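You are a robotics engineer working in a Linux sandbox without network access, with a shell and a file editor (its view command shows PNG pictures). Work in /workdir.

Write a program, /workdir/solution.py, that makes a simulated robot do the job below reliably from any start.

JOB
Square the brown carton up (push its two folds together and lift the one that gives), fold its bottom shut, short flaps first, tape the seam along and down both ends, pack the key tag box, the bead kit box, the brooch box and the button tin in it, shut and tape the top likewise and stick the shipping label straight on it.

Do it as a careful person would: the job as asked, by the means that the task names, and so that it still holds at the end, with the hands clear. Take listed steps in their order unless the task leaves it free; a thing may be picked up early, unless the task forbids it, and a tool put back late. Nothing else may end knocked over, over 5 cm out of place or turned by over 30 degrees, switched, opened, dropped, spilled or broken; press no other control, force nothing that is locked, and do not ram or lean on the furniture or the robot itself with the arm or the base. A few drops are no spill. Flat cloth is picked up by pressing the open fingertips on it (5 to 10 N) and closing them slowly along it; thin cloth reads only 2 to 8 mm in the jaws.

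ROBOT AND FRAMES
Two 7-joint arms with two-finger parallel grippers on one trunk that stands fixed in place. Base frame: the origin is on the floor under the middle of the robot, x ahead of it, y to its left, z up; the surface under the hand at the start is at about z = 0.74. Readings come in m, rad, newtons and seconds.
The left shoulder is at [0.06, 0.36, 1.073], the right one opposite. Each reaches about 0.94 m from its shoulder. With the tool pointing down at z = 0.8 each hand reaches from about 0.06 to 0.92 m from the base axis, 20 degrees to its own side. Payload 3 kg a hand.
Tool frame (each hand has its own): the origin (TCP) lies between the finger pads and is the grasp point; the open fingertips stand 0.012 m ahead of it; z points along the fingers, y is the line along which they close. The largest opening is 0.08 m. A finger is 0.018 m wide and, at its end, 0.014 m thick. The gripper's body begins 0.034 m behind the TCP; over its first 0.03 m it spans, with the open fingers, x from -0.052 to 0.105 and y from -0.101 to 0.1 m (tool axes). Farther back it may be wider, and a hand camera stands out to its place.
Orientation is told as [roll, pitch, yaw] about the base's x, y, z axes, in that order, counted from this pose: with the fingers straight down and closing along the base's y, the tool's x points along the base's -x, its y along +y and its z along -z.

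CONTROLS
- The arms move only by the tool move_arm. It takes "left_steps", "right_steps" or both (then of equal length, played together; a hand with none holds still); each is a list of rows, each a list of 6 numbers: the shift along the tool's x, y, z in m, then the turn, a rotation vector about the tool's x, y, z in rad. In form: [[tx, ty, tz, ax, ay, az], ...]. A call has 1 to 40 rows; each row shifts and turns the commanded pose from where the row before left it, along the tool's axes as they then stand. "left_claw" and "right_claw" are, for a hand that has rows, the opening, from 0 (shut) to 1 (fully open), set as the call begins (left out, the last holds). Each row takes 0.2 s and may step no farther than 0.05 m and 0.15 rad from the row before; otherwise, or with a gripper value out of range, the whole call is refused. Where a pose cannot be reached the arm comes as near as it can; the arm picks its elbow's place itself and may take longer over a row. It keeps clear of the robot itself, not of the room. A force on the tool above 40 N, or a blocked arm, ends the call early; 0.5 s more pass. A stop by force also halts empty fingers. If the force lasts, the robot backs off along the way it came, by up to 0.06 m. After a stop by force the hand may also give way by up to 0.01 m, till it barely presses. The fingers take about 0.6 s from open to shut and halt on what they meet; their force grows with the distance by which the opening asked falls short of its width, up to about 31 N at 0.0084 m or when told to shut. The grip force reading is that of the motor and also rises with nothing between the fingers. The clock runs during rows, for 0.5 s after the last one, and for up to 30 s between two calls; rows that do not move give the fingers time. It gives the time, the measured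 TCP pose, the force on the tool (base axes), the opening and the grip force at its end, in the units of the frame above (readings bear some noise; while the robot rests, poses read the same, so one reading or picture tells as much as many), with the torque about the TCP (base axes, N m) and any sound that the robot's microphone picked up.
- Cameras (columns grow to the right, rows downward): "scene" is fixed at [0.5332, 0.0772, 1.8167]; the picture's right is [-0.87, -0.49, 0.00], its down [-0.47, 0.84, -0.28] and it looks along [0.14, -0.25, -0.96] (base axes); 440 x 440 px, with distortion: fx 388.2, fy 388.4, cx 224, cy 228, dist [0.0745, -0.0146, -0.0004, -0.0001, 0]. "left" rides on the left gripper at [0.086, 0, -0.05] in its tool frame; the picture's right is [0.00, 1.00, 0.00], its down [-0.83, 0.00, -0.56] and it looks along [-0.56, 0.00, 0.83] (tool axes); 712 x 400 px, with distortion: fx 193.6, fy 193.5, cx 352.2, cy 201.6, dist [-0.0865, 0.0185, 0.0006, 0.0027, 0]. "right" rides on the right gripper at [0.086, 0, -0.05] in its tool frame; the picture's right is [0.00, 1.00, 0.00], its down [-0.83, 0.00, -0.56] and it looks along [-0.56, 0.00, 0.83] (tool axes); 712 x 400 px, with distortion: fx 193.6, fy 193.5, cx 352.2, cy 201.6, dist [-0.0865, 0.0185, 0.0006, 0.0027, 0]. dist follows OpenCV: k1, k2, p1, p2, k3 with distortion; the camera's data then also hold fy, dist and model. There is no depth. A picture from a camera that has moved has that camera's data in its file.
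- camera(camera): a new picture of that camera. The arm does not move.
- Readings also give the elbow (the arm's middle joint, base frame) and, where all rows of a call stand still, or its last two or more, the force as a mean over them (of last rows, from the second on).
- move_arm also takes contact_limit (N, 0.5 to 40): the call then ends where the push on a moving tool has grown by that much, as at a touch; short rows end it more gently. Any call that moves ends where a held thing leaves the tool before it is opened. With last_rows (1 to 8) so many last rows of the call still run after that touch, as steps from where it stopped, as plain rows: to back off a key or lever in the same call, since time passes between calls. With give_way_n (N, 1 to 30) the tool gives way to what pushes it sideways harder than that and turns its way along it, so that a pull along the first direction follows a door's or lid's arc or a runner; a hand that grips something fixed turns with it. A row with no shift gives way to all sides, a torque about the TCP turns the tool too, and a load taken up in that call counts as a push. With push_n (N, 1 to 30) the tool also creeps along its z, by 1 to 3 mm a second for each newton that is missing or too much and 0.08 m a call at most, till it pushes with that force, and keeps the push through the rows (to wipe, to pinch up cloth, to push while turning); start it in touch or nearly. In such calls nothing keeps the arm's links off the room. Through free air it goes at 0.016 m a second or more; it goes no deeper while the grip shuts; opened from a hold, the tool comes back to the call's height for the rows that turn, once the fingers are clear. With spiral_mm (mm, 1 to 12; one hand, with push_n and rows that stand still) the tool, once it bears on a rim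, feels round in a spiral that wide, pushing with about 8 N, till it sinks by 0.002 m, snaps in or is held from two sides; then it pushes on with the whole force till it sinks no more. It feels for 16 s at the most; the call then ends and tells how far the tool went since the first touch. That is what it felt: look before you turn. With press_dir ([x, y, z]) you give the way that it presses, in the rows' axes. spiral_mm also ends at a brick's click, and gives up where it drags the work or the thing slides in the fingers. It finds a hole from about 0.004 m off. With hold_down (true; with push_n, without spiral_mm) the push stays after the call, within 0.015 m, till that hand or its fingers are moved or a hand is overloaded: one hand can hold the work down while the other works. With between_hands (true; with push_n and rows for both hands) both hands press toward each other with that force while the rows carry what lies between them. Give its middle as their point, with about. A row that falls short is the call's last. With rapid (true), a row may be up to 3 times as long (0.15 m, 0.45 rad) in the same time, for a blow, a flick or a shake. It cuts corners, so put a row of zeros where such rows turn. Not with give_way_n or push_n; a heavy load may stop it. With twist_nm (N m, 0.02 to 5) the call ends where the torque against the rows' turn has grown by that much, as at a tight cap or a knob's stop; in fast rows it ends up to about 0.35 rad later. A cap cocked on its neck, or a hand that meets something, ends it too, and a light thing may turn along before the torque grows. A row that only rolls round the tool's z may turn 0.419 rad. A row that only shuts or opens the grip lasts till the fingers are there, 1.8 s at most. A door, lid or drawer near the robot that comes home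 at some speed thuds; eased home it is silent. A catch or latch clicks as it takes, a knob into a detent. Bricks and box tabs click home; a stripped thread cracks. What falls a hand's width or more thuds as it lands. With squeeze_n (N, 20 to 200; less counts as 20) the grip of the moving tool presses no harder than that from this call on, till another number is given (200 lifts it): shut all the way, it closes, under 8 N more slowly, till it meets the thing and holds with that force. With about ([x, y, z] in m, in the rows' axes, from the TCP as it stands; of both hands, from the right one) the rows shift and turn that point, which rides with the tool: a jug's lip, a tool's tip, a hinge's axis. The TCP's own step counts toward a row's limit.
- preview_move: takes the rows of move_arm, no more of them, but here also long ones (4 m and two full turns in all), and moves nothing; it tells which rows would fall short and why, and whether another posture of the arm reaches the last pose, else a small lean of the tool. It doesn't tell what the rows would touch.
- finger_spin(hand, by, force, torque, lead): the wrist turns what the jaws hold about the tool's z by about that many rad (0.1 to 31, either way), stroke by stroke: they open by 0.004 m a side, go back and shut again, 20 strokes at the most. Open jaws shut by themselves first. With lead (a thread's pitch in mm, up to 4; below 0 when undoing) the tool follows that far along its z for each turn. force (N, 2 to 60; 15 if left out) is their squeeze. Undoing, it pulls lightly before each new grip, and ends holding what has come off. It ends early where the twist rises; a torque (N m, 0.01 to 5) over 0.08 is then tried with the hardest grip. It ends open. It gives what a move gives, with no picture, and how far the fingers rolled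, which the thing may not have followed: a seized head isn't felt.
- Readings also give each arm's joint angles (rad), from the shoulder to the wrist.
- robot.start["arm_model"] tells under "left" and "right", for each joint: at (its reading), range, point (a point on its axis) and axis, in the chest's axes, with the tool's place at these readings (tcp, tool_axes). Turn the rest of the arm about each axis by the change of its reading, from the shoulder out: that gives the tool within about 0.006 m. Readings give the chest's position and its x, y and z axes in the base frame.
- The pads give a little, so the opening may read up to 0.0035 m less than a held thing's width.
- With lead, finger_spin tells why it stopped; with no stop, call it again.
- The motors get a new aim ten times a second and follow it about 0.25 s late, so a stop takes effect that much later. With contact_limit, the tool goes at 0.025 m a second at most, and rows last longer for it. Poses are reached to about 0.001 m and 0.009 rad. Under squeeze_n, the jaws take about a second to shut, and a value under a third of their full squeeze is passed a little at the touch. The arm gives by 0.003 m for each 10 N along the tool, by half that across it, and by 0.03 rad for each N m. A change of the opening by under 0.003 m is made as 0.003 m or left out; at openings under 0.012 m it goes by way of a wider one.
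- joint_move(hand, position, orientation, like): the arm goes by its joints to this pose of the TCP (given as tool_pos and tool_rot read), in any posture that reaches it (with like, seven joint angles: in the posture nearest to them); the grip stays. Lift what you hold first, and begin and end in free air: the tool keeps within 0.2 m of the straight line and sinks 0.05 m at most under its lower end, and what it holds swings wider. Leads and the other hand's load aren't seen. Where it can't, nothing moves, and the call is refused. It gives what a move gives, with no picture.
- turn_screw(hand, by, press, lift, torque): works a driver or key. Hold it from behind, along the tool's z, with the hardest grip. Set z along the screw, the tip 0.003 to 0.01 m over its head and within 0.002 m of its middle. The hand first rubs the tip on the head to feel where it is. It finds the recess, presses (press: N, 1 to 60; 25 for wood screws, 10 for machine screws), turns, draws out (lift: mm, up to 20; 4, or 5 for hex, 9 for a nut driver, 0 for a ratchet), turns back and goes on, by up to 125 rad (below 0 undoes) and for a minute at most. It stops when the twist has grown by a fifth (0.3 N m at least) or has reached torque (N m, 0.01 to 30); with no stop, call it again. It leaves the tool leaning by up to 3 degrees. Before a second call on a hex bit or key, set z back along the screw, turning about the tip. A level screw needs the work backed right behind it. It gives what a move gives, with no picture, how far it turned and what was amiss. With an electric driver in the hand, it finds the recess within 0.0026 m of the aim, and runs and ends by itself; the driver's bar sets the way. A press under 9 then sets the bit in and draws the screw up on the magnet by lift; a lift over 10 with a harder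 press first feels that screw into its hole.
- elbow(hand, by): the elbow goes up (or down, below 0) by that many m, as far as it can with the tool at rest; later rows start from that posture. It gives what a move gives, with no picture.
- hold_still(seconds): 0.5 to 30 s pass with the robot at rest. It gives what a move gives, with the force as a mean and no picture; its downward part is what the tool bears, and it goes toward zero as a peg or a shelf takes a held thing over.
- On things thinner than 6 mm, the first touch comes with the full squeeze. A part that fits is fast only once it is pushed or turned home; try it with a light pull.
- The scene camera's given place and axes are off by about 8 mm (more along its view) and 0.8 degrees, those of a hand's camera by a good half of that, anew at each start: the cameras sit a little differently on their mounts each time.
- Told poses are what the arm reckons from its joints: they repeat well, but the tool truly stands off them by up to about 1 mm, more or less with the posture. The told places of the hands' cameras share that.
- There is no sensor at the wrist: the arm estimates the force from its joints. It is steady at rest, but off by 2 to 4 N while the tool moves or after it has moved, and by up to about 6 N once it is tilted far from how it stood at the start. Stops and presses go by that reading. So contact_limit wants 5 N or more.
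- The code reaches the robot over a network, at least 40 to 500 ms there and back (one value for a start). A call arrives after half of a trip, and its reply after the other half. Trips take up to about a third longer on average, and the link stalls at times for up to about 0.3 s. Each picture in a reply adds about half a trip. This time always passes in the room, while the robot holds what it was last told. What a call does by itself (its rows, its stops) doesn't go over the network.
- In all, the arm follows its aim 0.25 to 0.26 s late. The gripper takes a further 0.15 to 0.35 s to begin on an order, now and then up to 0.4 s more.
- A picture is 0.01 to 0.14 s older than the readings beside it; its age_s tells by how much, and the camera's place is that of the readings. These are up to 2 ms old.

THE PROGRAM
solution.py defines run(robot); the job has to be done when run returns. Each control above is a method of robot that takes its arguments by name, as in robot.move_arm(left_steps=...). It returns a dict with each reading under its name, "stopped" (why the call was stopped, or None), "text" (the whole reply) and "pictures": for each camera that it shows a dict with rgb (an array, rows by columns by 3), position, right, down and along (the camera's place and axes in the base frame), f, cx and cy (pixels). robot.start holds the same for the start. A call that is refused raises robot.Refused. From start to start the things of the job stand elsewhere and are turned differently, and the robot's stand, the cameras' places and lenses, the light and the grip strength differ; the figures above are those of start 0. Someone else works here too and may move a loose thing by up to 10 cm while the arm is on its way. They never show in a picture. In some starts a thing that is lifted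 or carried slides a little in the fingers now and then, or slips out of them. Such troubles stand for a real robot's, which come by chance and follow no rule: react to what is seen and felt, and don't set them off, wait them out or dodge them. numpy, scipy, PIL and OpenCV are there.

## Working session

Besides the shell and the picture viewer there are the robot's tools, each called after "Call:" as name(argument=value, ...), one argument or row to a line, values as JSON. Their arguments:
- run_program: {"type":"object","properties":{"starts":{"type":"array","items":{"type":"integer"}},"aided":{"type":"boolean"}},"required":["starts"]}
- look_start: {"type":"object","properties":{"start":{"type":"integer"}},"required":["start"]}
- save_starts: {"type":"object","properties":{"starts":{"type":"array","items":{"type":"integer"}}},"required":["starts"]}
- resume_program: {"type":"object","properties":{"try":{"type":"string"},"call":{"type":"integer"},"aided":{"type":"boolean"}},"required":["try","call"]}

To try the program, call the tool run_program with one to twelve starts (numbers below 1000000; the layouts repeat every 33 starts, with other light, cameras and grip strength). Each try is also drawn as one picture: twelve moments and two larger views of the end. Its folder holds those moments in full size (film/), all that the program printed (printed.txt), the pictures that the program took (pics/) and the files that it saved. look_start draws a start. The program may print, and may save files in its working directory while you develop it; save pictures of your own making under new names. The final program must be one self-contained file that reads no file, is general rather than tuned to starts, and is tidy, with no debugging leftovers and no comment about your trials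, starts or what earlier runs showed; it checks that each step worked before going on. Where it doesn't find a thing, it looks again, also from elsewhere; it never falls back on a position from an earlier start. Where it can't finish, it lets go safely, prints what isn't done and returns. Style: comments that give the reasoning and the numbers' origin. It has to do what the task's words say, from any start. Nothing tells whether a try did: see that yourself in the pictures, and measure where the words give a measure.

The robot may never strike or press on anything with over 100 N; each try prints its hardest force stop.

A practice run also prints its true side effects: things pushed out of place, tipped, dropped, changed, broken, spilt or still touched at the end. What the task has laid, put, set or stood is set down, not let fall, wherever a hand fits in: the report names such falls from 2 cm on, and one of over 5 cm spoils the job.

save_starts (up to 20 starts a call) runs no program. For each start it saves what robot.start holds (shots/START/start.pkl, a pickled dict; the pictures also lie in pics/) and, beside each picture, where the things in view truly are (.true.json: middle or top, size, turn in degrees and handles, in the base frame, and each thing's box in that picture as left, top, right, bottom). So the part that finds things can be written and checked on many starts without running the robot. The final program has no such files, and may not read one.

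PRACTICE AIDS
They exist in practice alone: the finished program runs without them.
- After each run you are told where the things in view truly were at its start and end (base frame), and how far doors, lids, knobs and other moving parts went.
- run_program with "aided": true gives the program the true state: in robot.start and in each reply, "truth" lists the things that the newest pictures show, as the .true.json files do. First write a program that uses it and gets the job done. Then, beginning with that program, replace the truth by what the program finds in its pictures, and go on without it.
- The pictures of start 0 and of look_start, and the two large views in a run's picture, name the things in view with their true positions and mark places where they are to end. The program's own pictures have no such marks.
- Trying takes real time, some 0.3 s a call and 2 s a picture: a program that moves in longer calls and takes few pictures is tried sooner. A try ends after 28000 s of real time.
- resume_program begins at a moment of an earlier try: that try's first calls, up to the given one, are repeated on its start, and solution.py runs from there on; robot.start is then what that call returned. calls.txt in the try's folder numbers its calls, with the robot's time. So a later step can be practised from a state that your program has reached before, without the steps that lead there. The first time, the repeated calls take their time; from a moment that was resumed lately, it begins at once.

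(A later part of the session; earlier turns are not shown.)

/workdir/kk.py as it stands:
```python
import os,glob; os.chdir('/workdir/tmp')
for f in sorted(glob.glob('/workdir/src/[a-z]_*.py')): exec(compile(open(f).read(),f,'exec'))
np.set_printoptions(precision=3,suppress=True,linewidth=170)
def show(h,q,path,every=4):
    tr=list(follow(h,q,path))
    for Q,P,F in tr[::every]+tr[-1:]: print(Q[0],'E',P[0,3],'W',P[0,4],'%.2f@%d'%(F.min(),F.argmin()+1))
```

```bash
cd /workdir && sed -n 258,528p src/e_job.py
```

```text
                grasp = grasp_pose(name, spin, offset, depth, lean, tilt)
                tool = self.goods[name] @ grasp
                room = min(clearance(at(tool, points), things), at(tool, points)[:, 2].min() - TABLE, 0.008)
                awkward = abs(lean) / 20 + abs(tilt) / 8 + abs(offset) / 0.02 + abs(depth - 0.018) / 0.01 + tool[0, 0]
                rated.append((room - 0.0007 * awkward, grasp))
        return sorted(rated, key=lambda entry: -entry[0])

    def pick(self, name, choices, onward):
        """Takes one of the goods up with the left hand; onward(grasp) is the path that follows. Gives the grasp."""
        width, chosen = 2 * GOODS[name][1][1], []

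        def find(views):
            found = find_good(views, self.table, name)
            if found is None:
                return None
            # Of the turns in which the thing looks the same, keep the one that it was known by.
            spin = wrap(heading(found[:3, 0]) - heading(self.goods[name][:3, 0]), 180) * (name != 'button tin')
            return level(*found[:3, 3], heading(self.goods[name][:3, 0]) + spin)

        def plan(place):
            self.goods[name] = place
            for _, grasp in self.grasps(name, choices)[:40]:
                path = [raised(place @ grasp, 0.075), place @ grasp, raised(place @ grasp, 0.075)] + onward(grasp)
                if self.arms.ease('left', path) > 0.1:
                    chosen.append(grasp)
                    return {'left': path}
            raise Trouble('the %s is out of reach' % name)

        self.goods[name] = self.approach(name, find, self.goods[name], plan)
        tool = self.goods[name] @ chosen[-1]
        self.arms.move({'left': raised(tool, 0.03)}, opening={'left': width + 0.016}, step=0.02)
        self.arms.move({'left': tool}, step=0.008)
        self.arms.grip({'left': 0}, squeeze_n=20)
        if abs(self.arms.width('left') - width) > 0.006:
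            raise Slipped('the %s is not in the hand' % name)
        self.arms.move({'left': raised(tool, 0.06)}, step=0.015)
        return chosen[-1]

    def put_aside(self, name, needed):
        """Sets one of the goods down at the nearest free place outside the room that the work needs."""
        half, others = GOODS[name][1], self.others(name)
        around = np.array([(x, y, 0) for x in sweep(-0.045, 0.045, 0.015) for y in sweep(-0.045, 0.045, 0.015)])

        def drawback(place):
            good = level(*place, TABLE + half[2], 0)
            cell = tuple(np.round((place + (0, 0.07) - GRID[0, 0]) / CELL).astype(int))
            lack = (0.035 - clearance(needed, [(good, half)]), 0.015 - clearance(at(good, around), others),
                    0.012 - clearance(at(good @ grasp_pose(name, 0, 0, 0.012), hand_points(0.08)), others),
                    0.1 * (not self.table[cell]))
            return 30 * np.maximum(lack, 0).sum() + np.linalg.norm(place - self.goods[name][:2, 3])
        place = min((vec(x, y) for x in sweep(self.front + 0.06, 0.78, 0.02) for y in sweep(0.1, 0.44, 0.02)), key=drawback)

        def goal(grasp):
            return min((level(*place, TABLE + half[2], yaw) for yaw in range(0, 360, 30 if name == 'button tin' else 180)),
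                       key=lambda good: (good @ grasp)[0, 0])

        grasp = self.pick(name, None, lambda grasp: [raised(goal(grasp) @ grasp, 0.06), goal(grasp) @ grasp])
        # It is carried low, in case it slips, unless that takes it too near to the feeder.
        way = [raised(T, 0.06) for T in (self.goods[name], goal(grasp))]
        if min(clearance(np.vstack([block(T, 0, half), at(T @ grasp, hand_points(0.08))]), others)
               for T in densify(way)) < 0.015:
            way = [raised(T, 0.05) for T in way]
        self.arms.move({'left': [T @ grasp for T in way] + [raised(goal(grasp) @ grasp, 0.012)]}, step=0.03)
        self.set_down([raised(goal(grasp) @ grasp, -0.003)])
        self.goods[name] = goal(grasp)
        self.arms.move({'left': raised(self.arms.aim['left'], 0.06)}, step=0.02)

    def set_down(self, path, hand='left'):
        self.arms.move({hand: path}, step=0.003, contact_limit=6)
        self.arms.grip({hand: self.arms.width(hand) + 0.014})

    # ------------------------------------------------------------ the carton

    def square_up(self):
        if self.flat is None:
            return

        def plan(flat):
            stages = [fold_poses(flat, angle, 0.003) for angle in range(0, 136, 5)]
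            return {hand: [raised(fold_poses(flat, 0, -0.012)[hand], 0.1)] + together(stages)[hand][:number]
                    for hand, number in (('left', 22), ('right', 28))}
        flat = self.approach('flat carton', self.see_flat, self.flat, plan)
        move, across = self.arms.move, flat[:3, 0]

        def lifted(press):
            poses = fold_poses(flat, 0, press)
            return {**poses, 'left': shifted(poses['left'], UP * 0.04 + across * 0.002)}

        def opened(angle, rise=0.):
            return fold_poses(flat, angle, np.interp(angle, (14, 35), (0.009, 0.004)), rise)

        def right_alone(angles, press, down):
            return {'right': [fold_poses(flat, angle, press, down=down)['right'] for angle in angles]}

        beside = fold_poses(flat, 0, -0.012)
        move({hand: [raised(T, 0.03), raised(T, 0.004)] for hand, T in beside.items()},
             opening={hand: 0.04 for hand in HANDS}, step=0.012, dwell=1)
        move(beside, step=0.001)        # the fingertips come down to the table itself
        move(fold_poses(flat, 0, 0.007), step=0.004)
        # Lifting the left fold by 0.04 m while the folds are pushed together makes the tube spring open.
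        move(lifted(0.007), step=0.006)
        # The arms give way, so 0.012 m on each side are about 25 N. Near its dead centre the tube needs time.
        move(lifted(0.012), step=0.001, dwell=12)
        move(together([opened(14, 10), opened(18, 5), opened(22)]), step=0.004)
        move(together([opened(angle) for angle in range(25, 71, 5)]), step=0.01, spin=3)
        move(together([fold_poses(flat, angle, 0.006, down=0.003) for angle in range(75, 106, 5)]), step=0.006)
        # The creases spring back, so the right hand goes on alone to 137 degrees; then the tube rests square.
        move(right_alone([105], 0.006, 0.005), step=0.003)
        left = self.arms.aim['left']
        move({'left': [shifted(left, 0.02 * (UP - across)), shifted(left, 0.15 * UP - 0.13 * across)]}, step=0.02)
        move(right_alone(range(110, 131, 5), 0.002, 0.005), step=0.008)
        move(right_alone((135, 137), 0.002, 0.004), step=0.004)
        move(right_alone(range(130, 79, -5), 0, 0.003), step=0.012)
        self.flat, self.box = None, rolled(raised(flat, SIDE), 90)
        move({'right': shifted(self.arms.aim['right'], 0.03 * across + 0.06 * UP)}, step=0.01)
        self.measure_box()

    def roll(self, box, goal, along):
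        """Clamps the box by its ends, gives it a quarter turn in the air and sets it down at `goal`."""
        paths = {}
        for hand in HANDS:
            choices = roll_paths(hand, box, goal, along)
            paths[hand] = choices[self.arms.easiest(hand, choices)]
        self.arms.prepare_all(paths, self.site)

        def go(part, **options):
            self.arms.move({hand: path[part] for hand, path in paths.items()}, **options)
        go(0, opening={hand: 0.035 for hand in HANDS})
        go(1, step=0.006)
        go(slice(2, -2), step=0.02, spin=5)
        go(slice(-2, None), step=0.008)
        self.arms.move({hand: shifted(path[-1], 0.15 * UP + 0.02 * OUTWARD[hand] * goal[:3, 0])
                        for hand, path in paths.items()})

    def stand_up(self):
        if self.box[2, 2] < 0.5:
            goal = level(*self.site, ON_FLAPS, WORK_YAW)
            self.roll(self.box, goal, 0.02)
            self.box = goal
            self.measure_box()

    def turn_over(self):
        if not self.bottom:
            self.spin(WORK_YAW - heading(self.box[:3, 0]))
            goal = rolled(level(*self.site, TABLE + SIDE, WORK_YAW), 90)
            self.roll(rolled(self.box, 180), raised(goal, 0.002), -0.02)
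            self.box, self.bottom, self.flaps = goal, 90, np.zeros(4)
            self.measure_box()
        if self.box[2, 2] < 0.5:
            goal = level(*self.site, ON_BOTTOM, WORK_YAW)
            self.roll(self.box, raised(goal, 0.003), 0.035)
            self.box = goal
            self.measure_box()

    def fold(self):
        self.retire('left')
        for number, flap in enumerate(FLAPS):
            # The short flaps must lie under the long ones, and those must be alike, or pressing them shifts the box.
            short = FLAPS[flap][0]
            for tries in count():
                if self.flaps[number] >= (72 if short else 36):
                    break
                if tries == 3:
                    raise Trouble('the %s flap does not stay down' % flap)
                self.arms.prepare('right', [flap_pose(self.box, flap, angle) for angle in (0, 45, 90, 0)])
                # A flap that hasn't been bent yet stands more truly upright than it can be measured.
                self.stroke(flap, self.flaps[number] * (abs(self.flaps[number]) > 9))
                if short:
                    self.crease(flap)
                self.measure_box(['right'])

    def stroke(self, flap, first):
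        """Presses on a flap's edge and takes it round till it lies level. It springs half of the way back."""
        path, move = [flap_pose(self.box, flap, angle) for angle in sweep(first, 90, 6)], self.arms.move
        move({'right': raised(path[0], 0.02)}, opening={'right': 0 if FLAPS[flap][0] else 0.05})
        move({'right': path[0]}, step=0.01)
        self.expect([flap], 45)
        # A flap that has been bent the other way needs time to take the new bend.
        move({'right': path[1:]}, step=0.012, dwell=20 * bool(first))
        back = [flap_pose(self.box, flap, angle) for angle in (78, 66, 54, 42, 30)]
        move({'right': back + [raised(back[-1], 0.025)]}, step=0.02)

    def crease(self, flap):
        """Bends a short flap far into the box and pinches its crease, so that it stays down under the long ones."""
        def on_face(angles):
            # The inner finger presses, first with its outer edge and then with its inner one; the other passes the wall.
            return [flap_pose(self.box, flap, angle, *((0.042, 0.036) if angle <= 90 else (0.028, 0.022)))
                    for angle in angles]
        move, first = self.arms.move, on_face([30])[0]
        move({'right': [raised(first, 0.05), first]}, opening={'right': 0.044}, step=0.02)
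        move({'right': on_face([*sweep(36, 90, 9), 100, 110, 120])}, step=0.012)
        if self.arms.force('right')[2] > 20:
            raise Trouble('a finger has come down on the rim')
        self.flaps[list(FLAPS).index(flap)] = 88
        with suppress(Slipped):     # the flap passes between the fingers, which feels like a thing that is lost
            move({'right': raised(flap_pose(self.box, flap, 90, 0.0033), -0.0165)}, opening={'right': 0.012})
        self.robot.hold_still(seconds=5)
        move({'right': on_face([120])}, opening={'right': 0.044}, dwell=1)
        move({'right': on_face([100, 80, 60])}, step=0.02)

    def spin(self, by):
        """Slides the box round between both hands. They take it by its ends or its sides, as their range allows."""
        for _ in range(6):
            if abs(by) < 4:
                return
            yaw = heading(self.box[:3, 0])
            first = wrap(yaw - np.mean(SPIN_RANGE) + 5 * np.sign(by), 90) + np.mean(SPIN_RANGE) - 5 * np.sign(by)
            reach = SIDE if round((first - yaw) / 90) % 2 else END
            part = np.clip(first + by, *SPIN_RANGE) - first
            way = [level(*(self.box[:2, 3] + share * (self.site - self.box[:2, 3])), self.box[2, 3], first + share * part)
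                   for share in sweep(0, 1, 6 / abs(part))]

            def both(frames, beyond, height=0.):
                return {hand: [raised(spin_pose(hand, frame, reach + beyond), height) for frame in frames] for hand in HANDS}
            self.arms.prepare_all({hand: both(way[:1], 0.04, 0.1)[hand] + both(way, 0)[hand] for hand in HANDS}, self.site)
            self.arms.move(both(way[:1], 0.01, 0.07), opening={hand: 0.06 for hand in HANDS})
            self.arms.move(both(way[:1], 0.01), step=0.012)
            self.arms.move(both(way[:1], -0.005), step=0.005)
            self.arms.move(both(way, -0.005), step=0.02, spin=6)
            self.arms.move(both(way[-1:], 0.01), step=0.01)
            self.arms.move(both(way[-1:], 0.015, 0.07), step=0.015)
            # The box's x stays toward the right hand, so a half turn swaps the flaps' names.
            self.box = level(*way[-1][:3, 3], wrap(yaw + part + 90, 180) - 90)
            if abs(wrap(yaw + part + 90)) > 90:
                self.flaps = self.flaps[[1, 0, 3, 2]]
            by -= part + wrap(heading(self.measure_box()[:3, 0]) - yaw - part, 180)
        raise Trouble('the carton does not turn')

    # ------------------------------------------------------------ tape

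    def tape(self):
        """The wrist can't take the gun round both corners, so each half is taped from its own end, overlapping."""
        if self.gun_state != 'at home':
            self.fetch_gun()
            self.measure_box()
        for tries in count():
            bare = [hand for hand in HANDS if not taped(self.views.values(), self.box, OUTWARD[hand])]
            if not bare:
                return
            if tries == 3:
                raise Trouble('the tape does not hold')
            self.spin(TAPE_YAW - heading(self.box[:3, 0]) - 180 * ('right' not in bare))
            self.arms.prepare('right', [raised(self.gun, 0.17) @ GUN_GRIP, self.gun @ GUN_GRIP])
            self.arms.prepare('left', [hold_pose(self.box, 0.08), hold_pose(self.box, 0)])
            self.arms.move({'left': hold_pose(self.box, 0.07)}, opening={'left': 0.08})
            self.arms.move({'left': hold_pose(self.box, -0.007)}, step=0.008)
            self.take_gun()
            self.run_tape()
            self.put_gun()
            self.arms.move({'left': hold_pose(self.box, 0.07)}, step=0.015)
            self.retire('left')
            self.measure_box(['right'])

    def ways_to_tape(self, gun):
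        """The gun is lifted, swung round over free table and tipped on its edge on the way to the box."""
        work = tape_way(self.box)
        ways = [[raised(gun, 0.27), level(0.7, -0.45, 1.08, heading(gun[:3, 0]) + by),
                 raised(work[0], max(0, 1.05 - (work[0] @ GUN_GRIP)[2, 3]))] for by in (-70, -35, 0, 30, 60)]
        return [[T @ GUN_GRIP for T in way + work + way[::-1]] for way in ways]

    def take_gun(self):
        """Takes the gun up and brings it over the box's end, by the easiest of the ways."""
        chosen = []

        def plan(gun):
            tool = gun @ GUN_GRIP
            paths = [[raised(tool, 0.17), tool] + way + [tool] for way in self.ways_to_tape(gun)]
            chosen[:] = paths[self.arms.easiest('right', paths)]
            return {'right': chosen}
        gun = self.approach('tape gun', lambda views: find_gun(views, self.table), self.gun, plan)
        if distance(gun, self.gun) > 0.025:
```

```bash
cd /workdir && cat src/d_eyes.py
```

```text
# ---------------------------------------------------------------- seeing
# A colour is told by its tint: the logarithms of red over green and of blue over green, less the table's.
# That takes out shade and the camera's colour cast. The tints below were measured on the things.

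TINTS = {'table': (0, 0), 'white': (0.125, -0.13), 'brown': (0.34, -0.445), 'green': (-0.15, -0.23),
         'purple': (0.29, 0.23), 'pink': (0.45, 0.01), 'yellow': (0.23, -0.545), 'red': (1.13, -0.23),
         'orange': (0.58, -1.12)}
CELL = 0.005
GRID = np.stack(np.meshgrid(np.arange(0.3, 1.1, CELL), np.arange(-0.85, 0.6, CELL), indexing='ij'), -1)
PADS = vec(0, 0.0325, 0.1018)           # the middle between the open fingers' pads in a rightly set camera's frame
CUBE = np.array([(x, y, z) for x in (-1, 1) for y in (-1, 1) for z in (-1, 1)])


def block(frame, middle, half):
    return at(frame, middle + CUBE * half)


def drum(frame, middle, radius, half):
    return at(frame, [middle + vec(radius * cosd(a), radius * sind(a), z) for a in range(0, 360, 15)
                      for z in (-half, half)])


def carton_shape(box, skew=0., upper=(0, 0, 0, 0), lower=(0, 0, 0, 0)):
    """The walls and flaps, with the end walls turned by `skew` and the flaps folded in by those angles."""
    panels, across = [], vec(sind(skew), cosd(skew), 0)
    for (x, y), *folds in zip(FLAPS.values(), upper, lower):
        middle = vec(x * (END - CARD / 2), 0, 0) + y * (SIDE - CARD / 2) * across
        along, half = (across, SIDE) if x else (vec(1, 0, 0), END)
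        outward = np.cross(along, UP) * (x or -y)
        panels.append(block(box @ pose(middle, axes(UP, along)), 0, (half, CARD / 2, HGT / 2)))
        for fold, up in zip(folds, (UP, -UP)):
            flap = pose(middle + up * HGT / 2, axes(up * cosd(fold) - outward * sind(fold), along))
            panels.append(block(box @ flap, UP * FLAP / 2, (half - CARD, CARD / 2, FLAP / 2)))
    return panels


def flat_shape(flat):
    """The walls, and the flaps, which are a little narrower. It rests 2 degrees open, which lifts the right fold."""
    fold, crease, gap = (LEN + WID) / 2, (LEN - WID) / 2, WID * sind(2)
    return [at(flat, [(x, y, z) for y in (-half, half) for x, z in (
        (-fold - beyond, 0), (-fold - beyond, 2 * CARD), (-crease, 2 * CARD + gap), (fold + beyond, 2 * CARD + gap),
        (fold + beyond, gap), (crease, 0))]) for beyond, half in ((0.002, HGT / 2), (-0.001, HGT / 2 + FLAP))]


def gun_shape(gun):
    return [block(gun, HANDLE, (0.0665, 0.011, 0.014)),
            drum(gun, ROLL, ROLL_RADIUS, 0.025)]


class View:
    """A picture from a hand's camera."""

    def __init__(self, hand, picture, mounts, table=None):
        self.hand, self.mounts, self.found = hand, mounts, {}
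        self.told = pose(picture['position'], axes(picture['along'], picture['right']))
        self.focal, self.middle = vec(picture['f'], picture['fy']), vec(picture['cx'], picture['cy'])
        self.lens = picture['dist']
        logs = np.log(cv2.GaussianBlur(np.asarray(picture['rgb'], np.float32), (0, 0), 0.7) + 4)
        colours = np.dstack([logs[..., 0] - logs[..., 1], logs[..., 2] - logs[..., 1], logs.mean(2)])
        if table is None:
            # The table is the bluest of what fills much of the middle of the work area.
            seen = self.read(colours, self.pixels(np.insert(GRID[52:110, 50:250], 2, TABLE, 2))).reshape(-1, 3)
            seen = seen[np.isfinite(seen[:, 0])]
            table = np.median(seen[seen[:, 1] - seen[:, 0] > np.median(seen[:, 1] - seen[:, 0])], 0)
        self.table, self.tint, self.light = table, (colours - table)[..., :2], np.exp(colours[..., 2] - table[2])

    def bearings(self, points, mounts=None):
        """Where the points lie on a plane 1 m before the camera."""
        mount = (mounts or self.mounts)[self.hand]
        local = at(inv(self.told @ placed(PADS + mount[:3], Rotation.from_rotvec(mount[3:]).as_matrix(), PADS)), points)
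        return local[..., :2] / np.maximum(local[..., 2:], 1e-3)

    def pixels(self, points, mounts=None):
        x, y = np.moveaxis(self.bearings(points, mounts), -1, 0)
        k1, k2, p1, p2, k3 = self.lens
        r2 = x * x + y * y
        gain = 1 + r2 * (k1 + r2 * (k2 + r2 * k3))
        return self.middle + self.focal * np.stack([x * gain + 2 * p1 * x * y + p2 * (r2 + 2 * x * x),
                                                    y * gain + 2 * p2 * x * y + p1 * (r2 + 2 * y * y)], -1)

    @staticmethod
    def read(image, pixels):
        """The image's values at a table of pixels; not a number outside it."""
        return cv2.remap(np.asarray(image, np.float32), np.clip(pixels, -9, 9999).astype(np.float32), None,
                         cv2.INTER_LINEAR, borderValue=(np.nan,) * 4)

    def shows(self, colour):
        """Where the picture is nearer to that colour than to any other."""
        if not self.found:
            nearest = np.argmin([((self.tint - tint) ** 2).sum(2) for tint in TINTS.values()], 0)
            self.found = {name: nearest == i for i, name in enumerate(TINTS)}
            # Black has any tint. It is told from shade by being less than half as bright as things near it.
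            self.found['black'] = self.light < 0.42 * ndimage.maximum_filter(self.light, 41)
        return self.found[colour]

    def toward(self, *colours):
        """How far each pixel lies on the way from the table's colour to one of those."""
        return np.max([self.tint @ vec(*TINTS[name]) / np.sum(np.square(TINTS[name])) for name in colours], 0)

    def outline(self, solids):
        """Points on the outline of convex solids, as weights of their corners, and the outward directions."""
        corners, first = np.vstack(solids), np.cumsum([0] + [len(solid) for solid in solids])
        plane = self.bearings(corners) * self.focal
        hulls = [n + cv2.convexHull(plane[n:m].astype(np.float32), returnPoints=False)[:, 0]
                 for n, m in zip(first, first[1:])]
        begin, end = np.concatenate(hulls), np.concatenate([np.roll(hull, -1) for hull in hulls])
        lengths = np.linalg.norm(plane[end] - plane[begin], axis=1) + 1e-9
        outward = (plane[end] - plane[begin])[:, ::-1] * (1, -1) / lengths[:, None]
        counts = np.minimum(np.round(lengths / 4), 60).astype(int)
        edge = np.repeat(np.arange(len(begin)), counts)
        share = ((np.arange(len(edge)) - np.repeat(np.cumsum(counts) - counts, counts) + 0.5) / counts[edge])[:, None]
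        ends = np.eye(len(corners))[begin[edge]], np.eye(len(corners))[end[edge]]
        weights = (1 - share) * ends[0] + share * ends[1]
        # A point is on the outline if the place 1.5 pixels outside it lies in no solid.
        beyond = (self.bearings(weights @ corners) * self.focal + 1.5 * outward[edge]) @ outward.T
        beyond -= (plane[begin] * outward).sum(1)
        free = (np.maximum.reduceat(beyond, np.cumsum([0] + [len(hull) for hull in hulls[:-1]]), 1) > 0).all(1)
        way = self.pixels((weights + 0.01 * (ends[1] - ends[0])) @ corners) - self.pixels(weights @ corners)
        return weights[free], (way[:, ::-1] * (1, -1) / np.linalg.norm(way + 1e-12, axis=1)[:, None])[free]

    def edges(self, solids, evidence, reach):
        """Seeks the edge, where `evidence` falls from 1 to 0, within `reach` steps of each outline point. A step
        is a pixel, or 0.002 m where that is more. Gives the points' weights, their outward steps, by how many
        of those the edges lie out, and how many were sought."""
        weights, outward = self.outline(solids)
        if not len(weights):
            return weights, outward, np.zeros(0), 0
        points, steps = weights @ np.vstack(solids), np.arange(-reach - 3, reach + 4)
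        zoom = np.maximum(1, 0.002 * self.focal[0] / np.linalg.norm(points - self.told[:3, 3], axis=1))[:, None]
        profile = self.read(evidence, self.pixels(points)[:, None] + (outward * zoom)[:, None] * steps[:, None])
        stretch = np.lib.stride_tricks.sliding_window_view(profile, 6, 1)
        inner, here, after, outer = stretch[..., :3].max(2), stretch[..., 2], stretch[..., 3], stretch[..., 3:].min(2)
        half = (inner + outer) / 2
        crossing = (inner > 0.65) & (here >= half) & (after < half) & (outer < 0.3 * np.maximum(inner, 1))
        offsets = np.where(crossing, steps[2:-3] + (here - half) / np.where(crossing, here - after, 1), np.inf)
        offsets = offsets[np.arange(len(offsets)), np.abs(offsets).argmin(1)]
        hit = np.isfinite(offsets)
        return weights[hit], (outward / zoom)[hit], offsets[hit], np.isfinite(profile[:, reach + 3]).sum()


def fit(views, evidence, shape, guess, doubt, reaches=(16, 10, 6, 4, 3, 2), calibrate=False):
    """Changes the numbers `guess`, each uncertain by its `doubt`, till the outline of shape(numbers) lies on the
    edges in the views. Gives the numbers and the share of the outline that lies within a pixel of an edge.
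    One more number is fitted, the fringe that blur adds to an outline, and on demand the cameras' mounts."""
    mounts, size = views[0].mounts, len(guess)
    if calibrate:
        guess, doubt = np.r_[(guess, *mounts.values())], np.r_[doubt, np.tile(np.repeat((0.0002, 0.006), 3), 2)]
    guess, doubt = np.r_[guess, 0], np.r_[doubt, 0.2]
    numbers, support = guess, 0.

    def mounted(trial):
        return dict(zip(HANDS, trial[size:-1].reshape(2, 6))) if calibrate else mounts

    def outwardness(trial):
        corners = np.vstack(shape(trial[:size]))
        return trial[-1] + np.concatenate([(view.pixels(weights @ corners, mounted(trial)) * outward).sum(1)
                                           for view, (weights, outward, _, _) in zip(views, found)])

    for reach in reaches:
        solids = shape(numbers[:size])
        found = [view.edges(solids, image, reach) for view, image in zip(views, evidence)]
        offsets, before = np.concatenate([edges[2] for edges in found]) - numbers[-1], outwardness(numbers)
        if len(offsets) < 8:
            return numbers[:size], 0.
        slopes = np.column_stack([(outwardness(numbers + step) - before) * 100 for step in np.diag(doubt / 100)])
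        change = np.zeros(len(numbers))
        for _ in range(6):
            # Edges far off the outline belong to something else, and weigh little.
            weighted = slopes.T / (1 + ((offsets - slopes @ change) / (reach / 4)) ** 2)
            change = np.linalg.solve(weighted @ slopes + np.eye(len(numbers)),
                                     weighted @ offsets - (numbers - guess) / doubt)
        numbers = numbers + change * doubt
        mounts.update(mounted(numbers))
        support = np.sum(np.abs(offsets - slopes @ change) < 1) / sum(edges[3] for edges in found)
    return numbers[:size], support


def best_fit(views, evidence, shape, guesses, doubt):
    tried = [fit(views, evidence, shape, guess, doubt, (16, 8, 4, 2)) for guess in guesses]
    return fit(views, evidence, shape, max(tried, key=lambda result: result[1])[0], doubt, (4, 3, 2))


def share_of(views, colours, height):
    """For each place of GRID at that height, the share of the views that show one of the colours there."""
    layers = []
    for view in views:
        pixels = view.pixels(np.insert(GRID, 2, height, 2))
        aside, down = np.moveaxis((pixels - view.middle) / view.focal, -1, 0)
        hidden = (down > 0.28) & (np.abs(aside) > 0.28) | (down > 0.8)      # by the open fingers, by the hand
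        hidden |= np.linalg.norm(GRID - view.told[:2, 3], axis=2) > 0.65     # too far off to tell
        layers.append(np.where(hidden, np.nan, view.read(np.any([view.shows(name) for name in colours], 0), pixels)))
    return np.nansum(layers, 0) / np.maximum(np.isfinite(layers).sum(0), 1)


def camera_shift(views):
    """How far the camera of these views sits off its told place. What is dark in all of them is the pads of the
    open fingers, 0.08 m apart; their inner and upper edges give the middle between them."""
    light, view, corners = np.max([view.light for view in views], 0), views[0], []
    for side in (-1, 1):
        left, top = (view.middle + (88 * side - 42, 35)).astype(int)
        window = light[top:top + 100, left:left + 85]
        rows, columns = np.nonzero(largest(ndimage.binary_opening(window < 1.45 * np.percentile(window, 6), iterations=2)))
        corners.append((left + side * (side * columns).min(), top + rows.min()))
    rays = cv2.undistortPoints(((corners - view.middle) / view.focal)[:, None], np.eye(3), np.array(view.lens))[:, 0]
    shift = PADS - 0.08 / (rays[1, 0] - rays[0, 0]) * np.r_[rays.mean(0), 1]
    return shift if np.linalg.norm(shift) < 0.018 and abs(rays[1, 1] - rays[0, 1]) < 0.02 else np.zeros(3)


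def largest(mask):
    parts = ndimage.label(mask)[0]
    return parts == np.bincount(parts[mask], minlength=2)[1:].argmax() + 1


def find_table(views):
    """The places of GRID on the table. What lies on it may cut its bare surface into several parts."""
    parts = ndimage.label(ndimage.binary_opening(share_of(views, ['table'], TABLE) > 0.45, iterations=3))[0]
    bare = (parts > 0) & (np.bincount(parts.ravel())[parts] * CELL ** 2 > 0.015)
    hull = cv2.convexHull(np.argwhere(bare)[:, ::-1].astype(np.int32))
    return cv2.fillConvexPoly(np.zeros(bare.shape, np.uint8), hull, 1) > 0


def find_leaflet(views, table):
    """The room that the leaflet takes, as a box, if there is one. All views agree on white along its foot."""
    white = (share_of(views, ['white'], TABLE) > 0.75) & ndimage.binary_erosion(table, iterations=4)
    foot = GRID[ndimage.binary_opening(white, np.ones((2, 20)))]        # longer than any label on the goods
    if not len(foot):
        return []
    low, high = foot.min(0), foot.max(0)
    frame = pose((low[0], (low[1] + high[1]) / 2, TABLE), turn((0, 1, 0), 15))      # it leans back
    return [(frame @ pose((0.15, 0, 0.2)), (0.15, (high[1] - low[1]) / 2, 0.25))]


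def patches(views, colour, height, size):
    return ndimage.gaussian_filter(share_of(views, [colour], height), 0.4 * size / CELL)


def peaks(score, region):
    """The two or three places that score best in the region or up to 0.04 m outside it."""
    tops = (score == ndimage.maximum_filter(score, 15)) & ndimage.binary_dilation(region, iterations=8)
    best = np.argsort(-score[tops])[:3]
    return [place for place, value in zip(GRID[tops][best], score[tops][best]) if value >= 0.2 * score[tops].max()]


def located(views, evidence, shape, height, guesses, least, calibrate=False):
    """The level pose at that height in which a rigid shape fits the views, or None if it has less support than
    `least`. Many views agree less well than one, but they don't agree by chance either, so less is asked of them."""
    def placed_shape(numbers):
        return shape(level(*numbers[:2], height, numbers[2]))
    if not guesses:
        return None
    numbers, support = best_fit(views, evidence, placed_shape, guesses, (0.03, 0.03, 20))
    if calibrate and support > 0.1:
        numbers, support = fit(views, evidence, placed_shape, numbers, (0.03, 0.03, 20), calibrate=True)
    return level(*numbers[:2], height, numbers[2]) if support >= least / len(views) ** 0.25 else None


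def find_flat(views, table, calibrate=False):
    evidence = [view.toward('brown') for view in views]
    places = peaks(patches(views, 'brown', TABLE + 0.01, 0.25), table)[:1]
    flat = located(views, evidence, flat_shape, TABLE,
                   [(*place, yaw) for place in places for yaw in range(-180, 0, 15)], 0.15)
    if flat is None:
        return None

    # The dark slits between the upper flaps lie a short wall's width from the fold that gives.
    def slit_light(frame):
        points = at(frame, [[((WID - LEN) / 2 + x, y, 0.012) for x in sweep(-0.008, 0.008, 0.001)]
                            for y in (-0.11, -0.09, -0.07, 0.07, 0.09, 0.11)])
        lines = np.vstack([view.read(view.light, view.pixels(points)) for view in views])
        return np.nanmean(lines.min(1) / lines.max(1))
    flat = min((flat, flat @ level(0, 0, 0, 180)), key=slit_light)
    return located(views, evidence, flat_shape, TABLE, [(*flat[:2, 3], heading(flat[:3, 0]))], 0.3, calibrate)


def find_good(views, table, name):
    colour, half = GOODS[name]
    places = peaks(patches(views, colour, TABLE + 1.6 * half[2], 2 * half[0]), table)
    if name == 'button tin':
        # The tin's side mirrors the table; only the yellow paper on its lid stands out.
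        return located(views, [view.toward(colour) for view in views],
                       lambda tin: [drum(tin, UP * half[2], 0.0235, 0.0003)], TABLE + half[2],
                       [(*place, 0) for place in places], 0.6)
    return located(views, [np.linalg.norm(view.tint, axis=2) / 0.24 for view in views],
                   lambda good: [block(good, 0, half)], TABLE + half[2],
                   [(*place, yaw) for place in places for yaw in range(-90, 90, 20)], 0.6)


def find_gun(views, table):
    rolls = peaks(patches(views, 'orange', TABLE + 0.04, 0.11) * patches(views, 'red', TABLE + 0.055, 0.07), table)
    guesses = [(*(roll - (turn(UP, yaw) @ ROLL)[:2]), yaw) for roll in rolls[:1] for yaw in range(-180, 180, 15)]
    return located(views, [1.3 * view.toward('red', 'orange') for view in views], gun_shape, TABLE + GUN_MIDDLE,
                   guesses, 0.42)


def find_fallen_gun(views, table):
    """The gun however it lies or stands. Its handle is the straight bar on which the views agree best to be red."""
    def frame(numbers):
        return placed(numbers[:3], Rotation.from_euler('ZYX', numbers[3:], degrees=True).as_matrix(), HANDLE)
    heights = TABLE + sweep(0.02, 0.25, 0.01)
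    red = np.dstack([share_of(views, ['red'], height) * table for height in heights])
    cells = np.argwhere(red > max(red.max() - 0.4, 0.3))
    if not len(cells):
        return None
    middles = np.c_[GRID[tuple(cells[:, :2].T)], heights[cells[:, 2]]][::len(cells) // 1500 + 1]
    reds, bars = [ndimage.gaussian_filter(1. * view.shows('red'), 2) for view in views], []
    for yaw in range(0, 180, 10):
        for pitch in range(-60, 61, 15):
            bar = middles[:, None] + np.outer(sweep(-0.06, 0.06, 0.012), frame((0, 0, 0, yaw, pitch, 0))[:3, 0])
            redness = np.nansum([view.read(image, view.pixels(bar)) for view, image in zip(views, reds)], (0, 2))
            bars.append((redness.max(), *middles[redness.argmax()], yaw, pitch))
    _, *middle, yaw, pitch = max(bars)
    guesses = [(*middle, *ahead, roll) for ahead in ((yaw, pitch), (yaw + 180, -pitch)) for roll in range(0, 360, 30)]
    numbers, support = best_fit(views, [1.3 * view.toward('red', 'orange') for view in views],
                                lambda numbers: gun_shape(frame(numbers)), guesses, (0.02, 0.02, 0.02, 10, 10, 15))
    return frame(numbers) if support >= 0.4 and gun_points(frame(numbers))[:, 2].min() > TABLE - 0.015 else None


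def find_label(views, table):
    """The label on its feeder, with x running away from the robot: the feeder holds the near end out."""
    blank, dark = patches(views, 'white', LABEL_HEIGHT, 0.05), patches(views, 'black', LABEL_HEIGHT, 0.11)
    places = peaks(blank ** 3 * dark ** 1.5, table)
    # Closing the print up leaves a blank sheet, and the feeder has a third of the paper's brightness.
    sheets = [ndimage.grey_closing(view.light, 3) for view in views]
    evidence = [(sheet / ndimage.maximum_filter(sheet, 15) - 0.33) / 0.67 for sheet in sheets]
    return located(views, evidence, lambda frame: [block(frame, 0, (*LABEL, 0.0002))], LABEL_HEIGHT,
                   [(*place, yaw) for place in places for yaw in range(-75, 90, 15)], 0.5)


def find_carton(views, frame_of, guess, uppers, lower):
    """The squared-up carton near the level pose `guess`; frame_of(level pose, skew) gives the box's frame, and
    `uppers` are the ways in which the upper flaps may stand, the likeliest first. Gives the level pose, the skew
    and the flaps' angles, or None."""
    def shape(numbers):
        return carton_shape(frame_of(level(*numbers[:2], guess[2, 3], numbers[2]), numbers[3]), numbers[3],
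                            numbers[4:], lower)
    evidence, doubt = [view.toward('brown') for view in views], (0.03, 0.03, 15, 8, 5, 5, 5, 5)
    firsts = [np.r_[guess[:2, 3], heading(guess[:3, 0]), 0, upper] for upper in uppers]
    # A flap that stands before other card makes no difference to the outline, and then the likeliest way counts.
    tried = [fit(views, evidence, shape, first, doubt) for first in firsts]
    numbers, support = max(tried, key=lambda result: result[1] + 0.03 * (result is tried[0]))
    if support < 0.4:
        shifts = [(x, y, 0, 0, 0, 0, 0, 0) for x in sweep(-0.1, 0.1, 0.05) for y in sweep(-0.1, 0.1, 0.05)]
        numbers, support = best_fit(views, evidence, shape, [first + shift for first in firsts for shift in shifts], doubt)
    return (level(*numbers[:2], guess[2, 3], numbers[2]), numbers[3], numbers[4:]) if support >= 0.3 else None


def taped(views, box, end):
    """Whether tape lies on both sides of that half of the seam. It is redder than the card by 0.2, except where a
    lamp is mirrored in it, which is never at the same place in two views."""
    points = at(box, [[(end * x, y, TOP) for x in sweep(0, 0.1, 0.01)] for y in (-0.008, 0.008, -0.05, 0.05)])
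    reds = [view.read(view.tint[..., 0], view.pixels(points)) for view in views]
    return np.any([red[:2] > red[2:] + 0.07 for red in reds], 0).mean() > 0.85


def in_box(view, box, name):
    """How many square millimetres of the box's opening show the colour of one of the goods."""
    x, y = np.meshgrid(sweep(-0.085, 0.085, 0.001), sweep(-0.068, 0.068, 0.001))
    layer = view.read(view.shows(GOODS[name][0]), view.pixels(at(box, np.dstack([x, y, 0 * x + HGT / 2]))))
    return ndimage.binary_opening(layer > 0.5).sum()


def on_feeder(view, label):
    """Whether the label is still in its place. The bare feeder is half as bright as the table, the paper is brighter."""
    points = [[(x, y, 0) for x in sweep(-0.02, 0.05, 0.005)] for y in sweep(-0.03, 0.03, 0.005)]
    return np.nanmedian(view.read(view.light, view.pixels(at(label, points)))) > 0.8


def find_stuck_label(views, goal):
    """The label on the box. Paper and print are bluer than card and tape."""
    card, paper = TINTS['brown'][1], TINTS['white'][1]
    return located(views, [np.clip((view.tint[..., 1] - card) / (paper - card), 0, 1) for view in views],
                   lambda frame: [block(frame, 0, (*LABEL, 0.0002))], goal[2, 3], [(*goal[:2, 3], heading(goal[:3, 0]))], 0.5)
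```

```bash
cd /workdir && ls runs/114_start18 runs/114_start18/pics | head -80; grep -v "^ *move\|^ *joint" runs/114_start18/log.txt | grep "SEE\|PLAN\|FAILED\|DROP\|GAVE" | cut -c1-200; cat tmp/f5.py tmp/f4.py rec.py
```

```text
runs/114_start18:
calls.txt
film
film.png
log.txt
pics
printed.txt
record.pkl
solution.py

runs/114_start18/pics:
422_scene.json
422_scene.png
423_left.json
423_left.png
424_right.json
424_right.png
435_right.json
435_right.png
439_right.json
439_right.png
442_right.json
442_right.png
457_right.json
457_right.png
461_right.json
461_right.png
464_right.json
464_right.png
468_right.json
468_right.png
472_right.json
472_right.png
475_right.json
475_right.png
479_right.json
479_right.png
483_right.json
483_right.png
487_right.json
487_right.png
490_right.json
490_right.png
494_right.json
494_right.png
497_right.json
497_right.png
500_right.json
500_right.png
504_right.json
504_right.png
507_right.json
507_right.png
511_right.json
511_right.png
515_right.json
515_right.png
520_right.json
520_right.png
523_right.json
523_right.png
526_right.json
526_right.png
529_right.json
529_right.png
532_right.json
532_right.png
536_right.json
536_right.png
539_right.json
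539_right.png
543_right.json
543_right.png
547_right.json
547_right.png
552_right.json
552_right.png
555_right.json
555_right.png
558_right.json
  SEE#393 fallen [0.82 -0.392 0.787] ypr [135 -22 -92] s0.64 true ([0.817, -0.392, 0.789], 134.0, 90)
  PLAN none
  SEE#414 fallen NONE s0.25 true ([0.843, -0.395, 0.789], 154.0, 90)
  SEE#424 fallen NONE s0.30 true None
  SEE#436 fallen NONE s0.13 true None
  SEE#445 fallen NONE s0.25 true ([0.843, -0.395, 0.789], 154.0, 90)
  SEE#455 fallen NONE s0.31 true None
  SEE#467 fallen NONE s0.12 true None
FAILED fetch Trouble('the tape gun is not to be seen') locate_gun:1622 < fetch_gun:1595 < recover:1976
  SEE#476 fallen NONE s0.26 true ([0.843, -0.395, 0.789], 154.0, 90)
  SEE#486 fallen NONE s0.30 true None
  SEE#498 fallen NONE s0.11 true None
  SEE#507 fallen NONE s0.21 true ([0.843, -0.395, 0.789], 154.0, 90)
  SEE#517 fallen NONE s0.29 true None
  SEE#529 fallen NONE s0.12 true None
FAILED fetch Trouble('the tape gun is not to be seen') locate_gun:1622 < fetch_gun:1595 < recover:1976
  SEE#538 fallen NONE s0.25 true ([0.843, -0.395, 0.789], 154.0, 90)
  SEE#548 fallen NONE s0.31 true None
  SEE#560 fallen NONE s0.12 true None
  SEE#569 fallen NONE s0.22 true ([0.843, -0.395, 0.789], 154.0, 90)
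  SEE#579 fallen NONE s0.30 true None
  SEE#591 fallen NONE s0.13 true None
FAILED fetch Trouble('the tape gun is not to be seen') locate_gun:1622 < fetch_gun:1595 < recover:1976
  SEE#600 fallen NONE s0.23 true ([0.843, -0.395, 0.789], 154.0, 90)
  SEE#610 fallen NONE s0.32 true None
  SEE#622 fallen NONE s0.14 true None
  SEE#631 fallen NONE s0.27 true ([0.843, -0.395, 0.789], 154.0, 90)
  SEE#641 fallen NONE s0.29 true None
  SEE#653 fallen NONE s0.14 true None
FAILED fetch Trouble('the tape gun is not to be seen') locate_gun:1622 < fetch_gun:1595 < recover:1976
  SEE#662 fallen NONE s0.25 true ([0.843, -0.395, 0.789], 154.0, 90)
  SEE#672 fallen NONE s0.31 true None
  SEE#684 fallen NONE s0.11 true None
  SEE#693 fallen NONE s0.23 true ([0.843, -0.395, 0.789], 154.0, 90)
  SEE#703 fallen NONE s0.27 true None
  SEE#715 fallen NONE s0.12 true None
FAILED fetch Trouble('the tape gun is not to be seen') locate_gun:1622 < fetch_gun:1595 < recover:1976
GAVE UP
exec(open('/workdir/rec.py').read())
import time
SUP=[]
_fit=fit
def fit(*a,**k):
    r=_fit(*a,**k); SUP.append(r); return r
ims=[]
for run in sys.argv[1:]:
  for r in load(run):
    if r['name']!='find_fallen_gun': continue
    V=views(r); t0=time.time(); SUP.clear(); F=find_fallen_gun(V,r['args'][0]); t=r['truth'].get('red tape gun')
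    n,s=SUP[-1] if SUP else (np.zeros(6),0)
    rot=lambda n:pose(rotation=Rotation.from_euler('ZYX',n[3:],degrees=True).as_matrix())
    other=max([x[1] for x in SUP if angle_between(rot(x[0]),rot(n))>25]+[0])
    G=placed(n[:3],rot(n)[:3,:3],HANDLE)
    print(r['pics'][-1][0],'NONE' if F is None else 'ok  ',G[:3,3],np.round(wrap(n[3:])),'s%.2f other %.2f'%(s,other),t and (t['centre'],t['yaw'],t['tilt']),'%.0fs'%(time.time()-t0),flush=True)
exec(open('/workdir/rec.py').read())
R=[r for r in load('112_start13') if r['name']=='find_fallen_gun']
ims=[]
for k in (0,2,7,14):
    for v,f in zip(views(R[k]),R[k]['files']):
        im=np.array(Image.open(f).convert('RGB')); m=im.copy(); m[v.shows('orange')]=(255,255,0); m[v.shows('red')]=(255,0,255)
        ims.append(cv2.resize(m,None,fx=0.66,fy=0.66,interpolation=cv2.INTER_AREA))
sheet(ims,3); print(len(R))
exec(open('/workdir/kk.py').read())
import pickle,sys,json,re
from PIL import Image
def load(run):
    """records of a run, each with its Views"""
    d=glob.glob('/workdir/runs/%s'%run)[0]; R=pickle.load(open(d+'/record.pkl','rb'))
    files=sorted(glob.glob(d+'/pics/*.png'),key=lambda f:int(f.split('/')[-1].split('_')[0]))
    later=[f for f in files if not f.split('/')[-1].startswith('000')]
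    total=max(k for r in R for k in r['ordinals'])
    hands=[(k,p[1]) for r in R for p,k in zip(r['pics'],r['ordinals']) if p[0]]
    for skip in range(4):
        if all(k+skip<len(later) and h in later[k+skip].split('/')[-1] for k,h in hands): break
    later=later[skip:]
    order=sorted({p for r in R for p in r['pics'] if p[0]})
    name={}
    for r in R:
        for p,k in zip(r['pics'],r.get('ordinals',[])): 
            if p[0]: name[p]=later[k]
    for k,p in enumerate(order): name.setdefault(p,later[k] if k<len(later) else None)
    cache={}
    for r in R:
        r['files']=[name[p] if p[0] else d+'/pics/000_%s.png'%p[1] for p in r['pics']]
    return R
def views(r):
    out=[]; m={h:x.copy() for h,x in r['mounts'].items()}
    for f,(n,h) in zip(r['files'],r['pics']):
        assert h in f,(f,h)
        p=json.load(open(f[:-4]+'.json')); p['rgb']=np.array(Image.open(f).convert('RGB')); out.append(View(h,p,m,r['tables'][h]))
    return out
def overlay(v,ev,solids,pad=25,scale=4):
    uv=v.pixels(np.vstack(solids)); x0,y0=np.maximum(uv.min(0).astype(int)-pad,0); x1,y1=np.minimum(uv.max(0).astype(int)+pad,(712,400))
    b=cv2.applyColorMap(np.clip(ev*200,0,255).astype(np.uint8),cv2.COLORMAP_TURBO)[y0:y1,x0:x1,::-1] if ev.ndim==2 else ev[y0:y1,x0:x1]
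    b=cv2.resize(b,None,fx=scale,fy=scale,interpolation=0)
    for p in v.pixels(v.outline(solids)[0]@np.vstack(solids)): cv2.circle(b,tuple(((p+0.5-(x0,y0))*scale).astype(int)),2 if scale>2 else 1,(255,255,255),-1)
    return b
def sheet(ims,cols,name='a.png'):
    h=max(i.shape[0] for i in ims); w=max(i.shape[1] for i in ims); o=np.zeros((h*((len(ims)+cols-1)//cols),w*cols,3),np.uint8)
    for k,i in enumerate(ims): o[h*(k//cols):h*(k//cols)+i.shape[0],w*(k%cols):w*(k%cols)+i.shape[1]]=i
    Image.fromarray(o).save(name)
```

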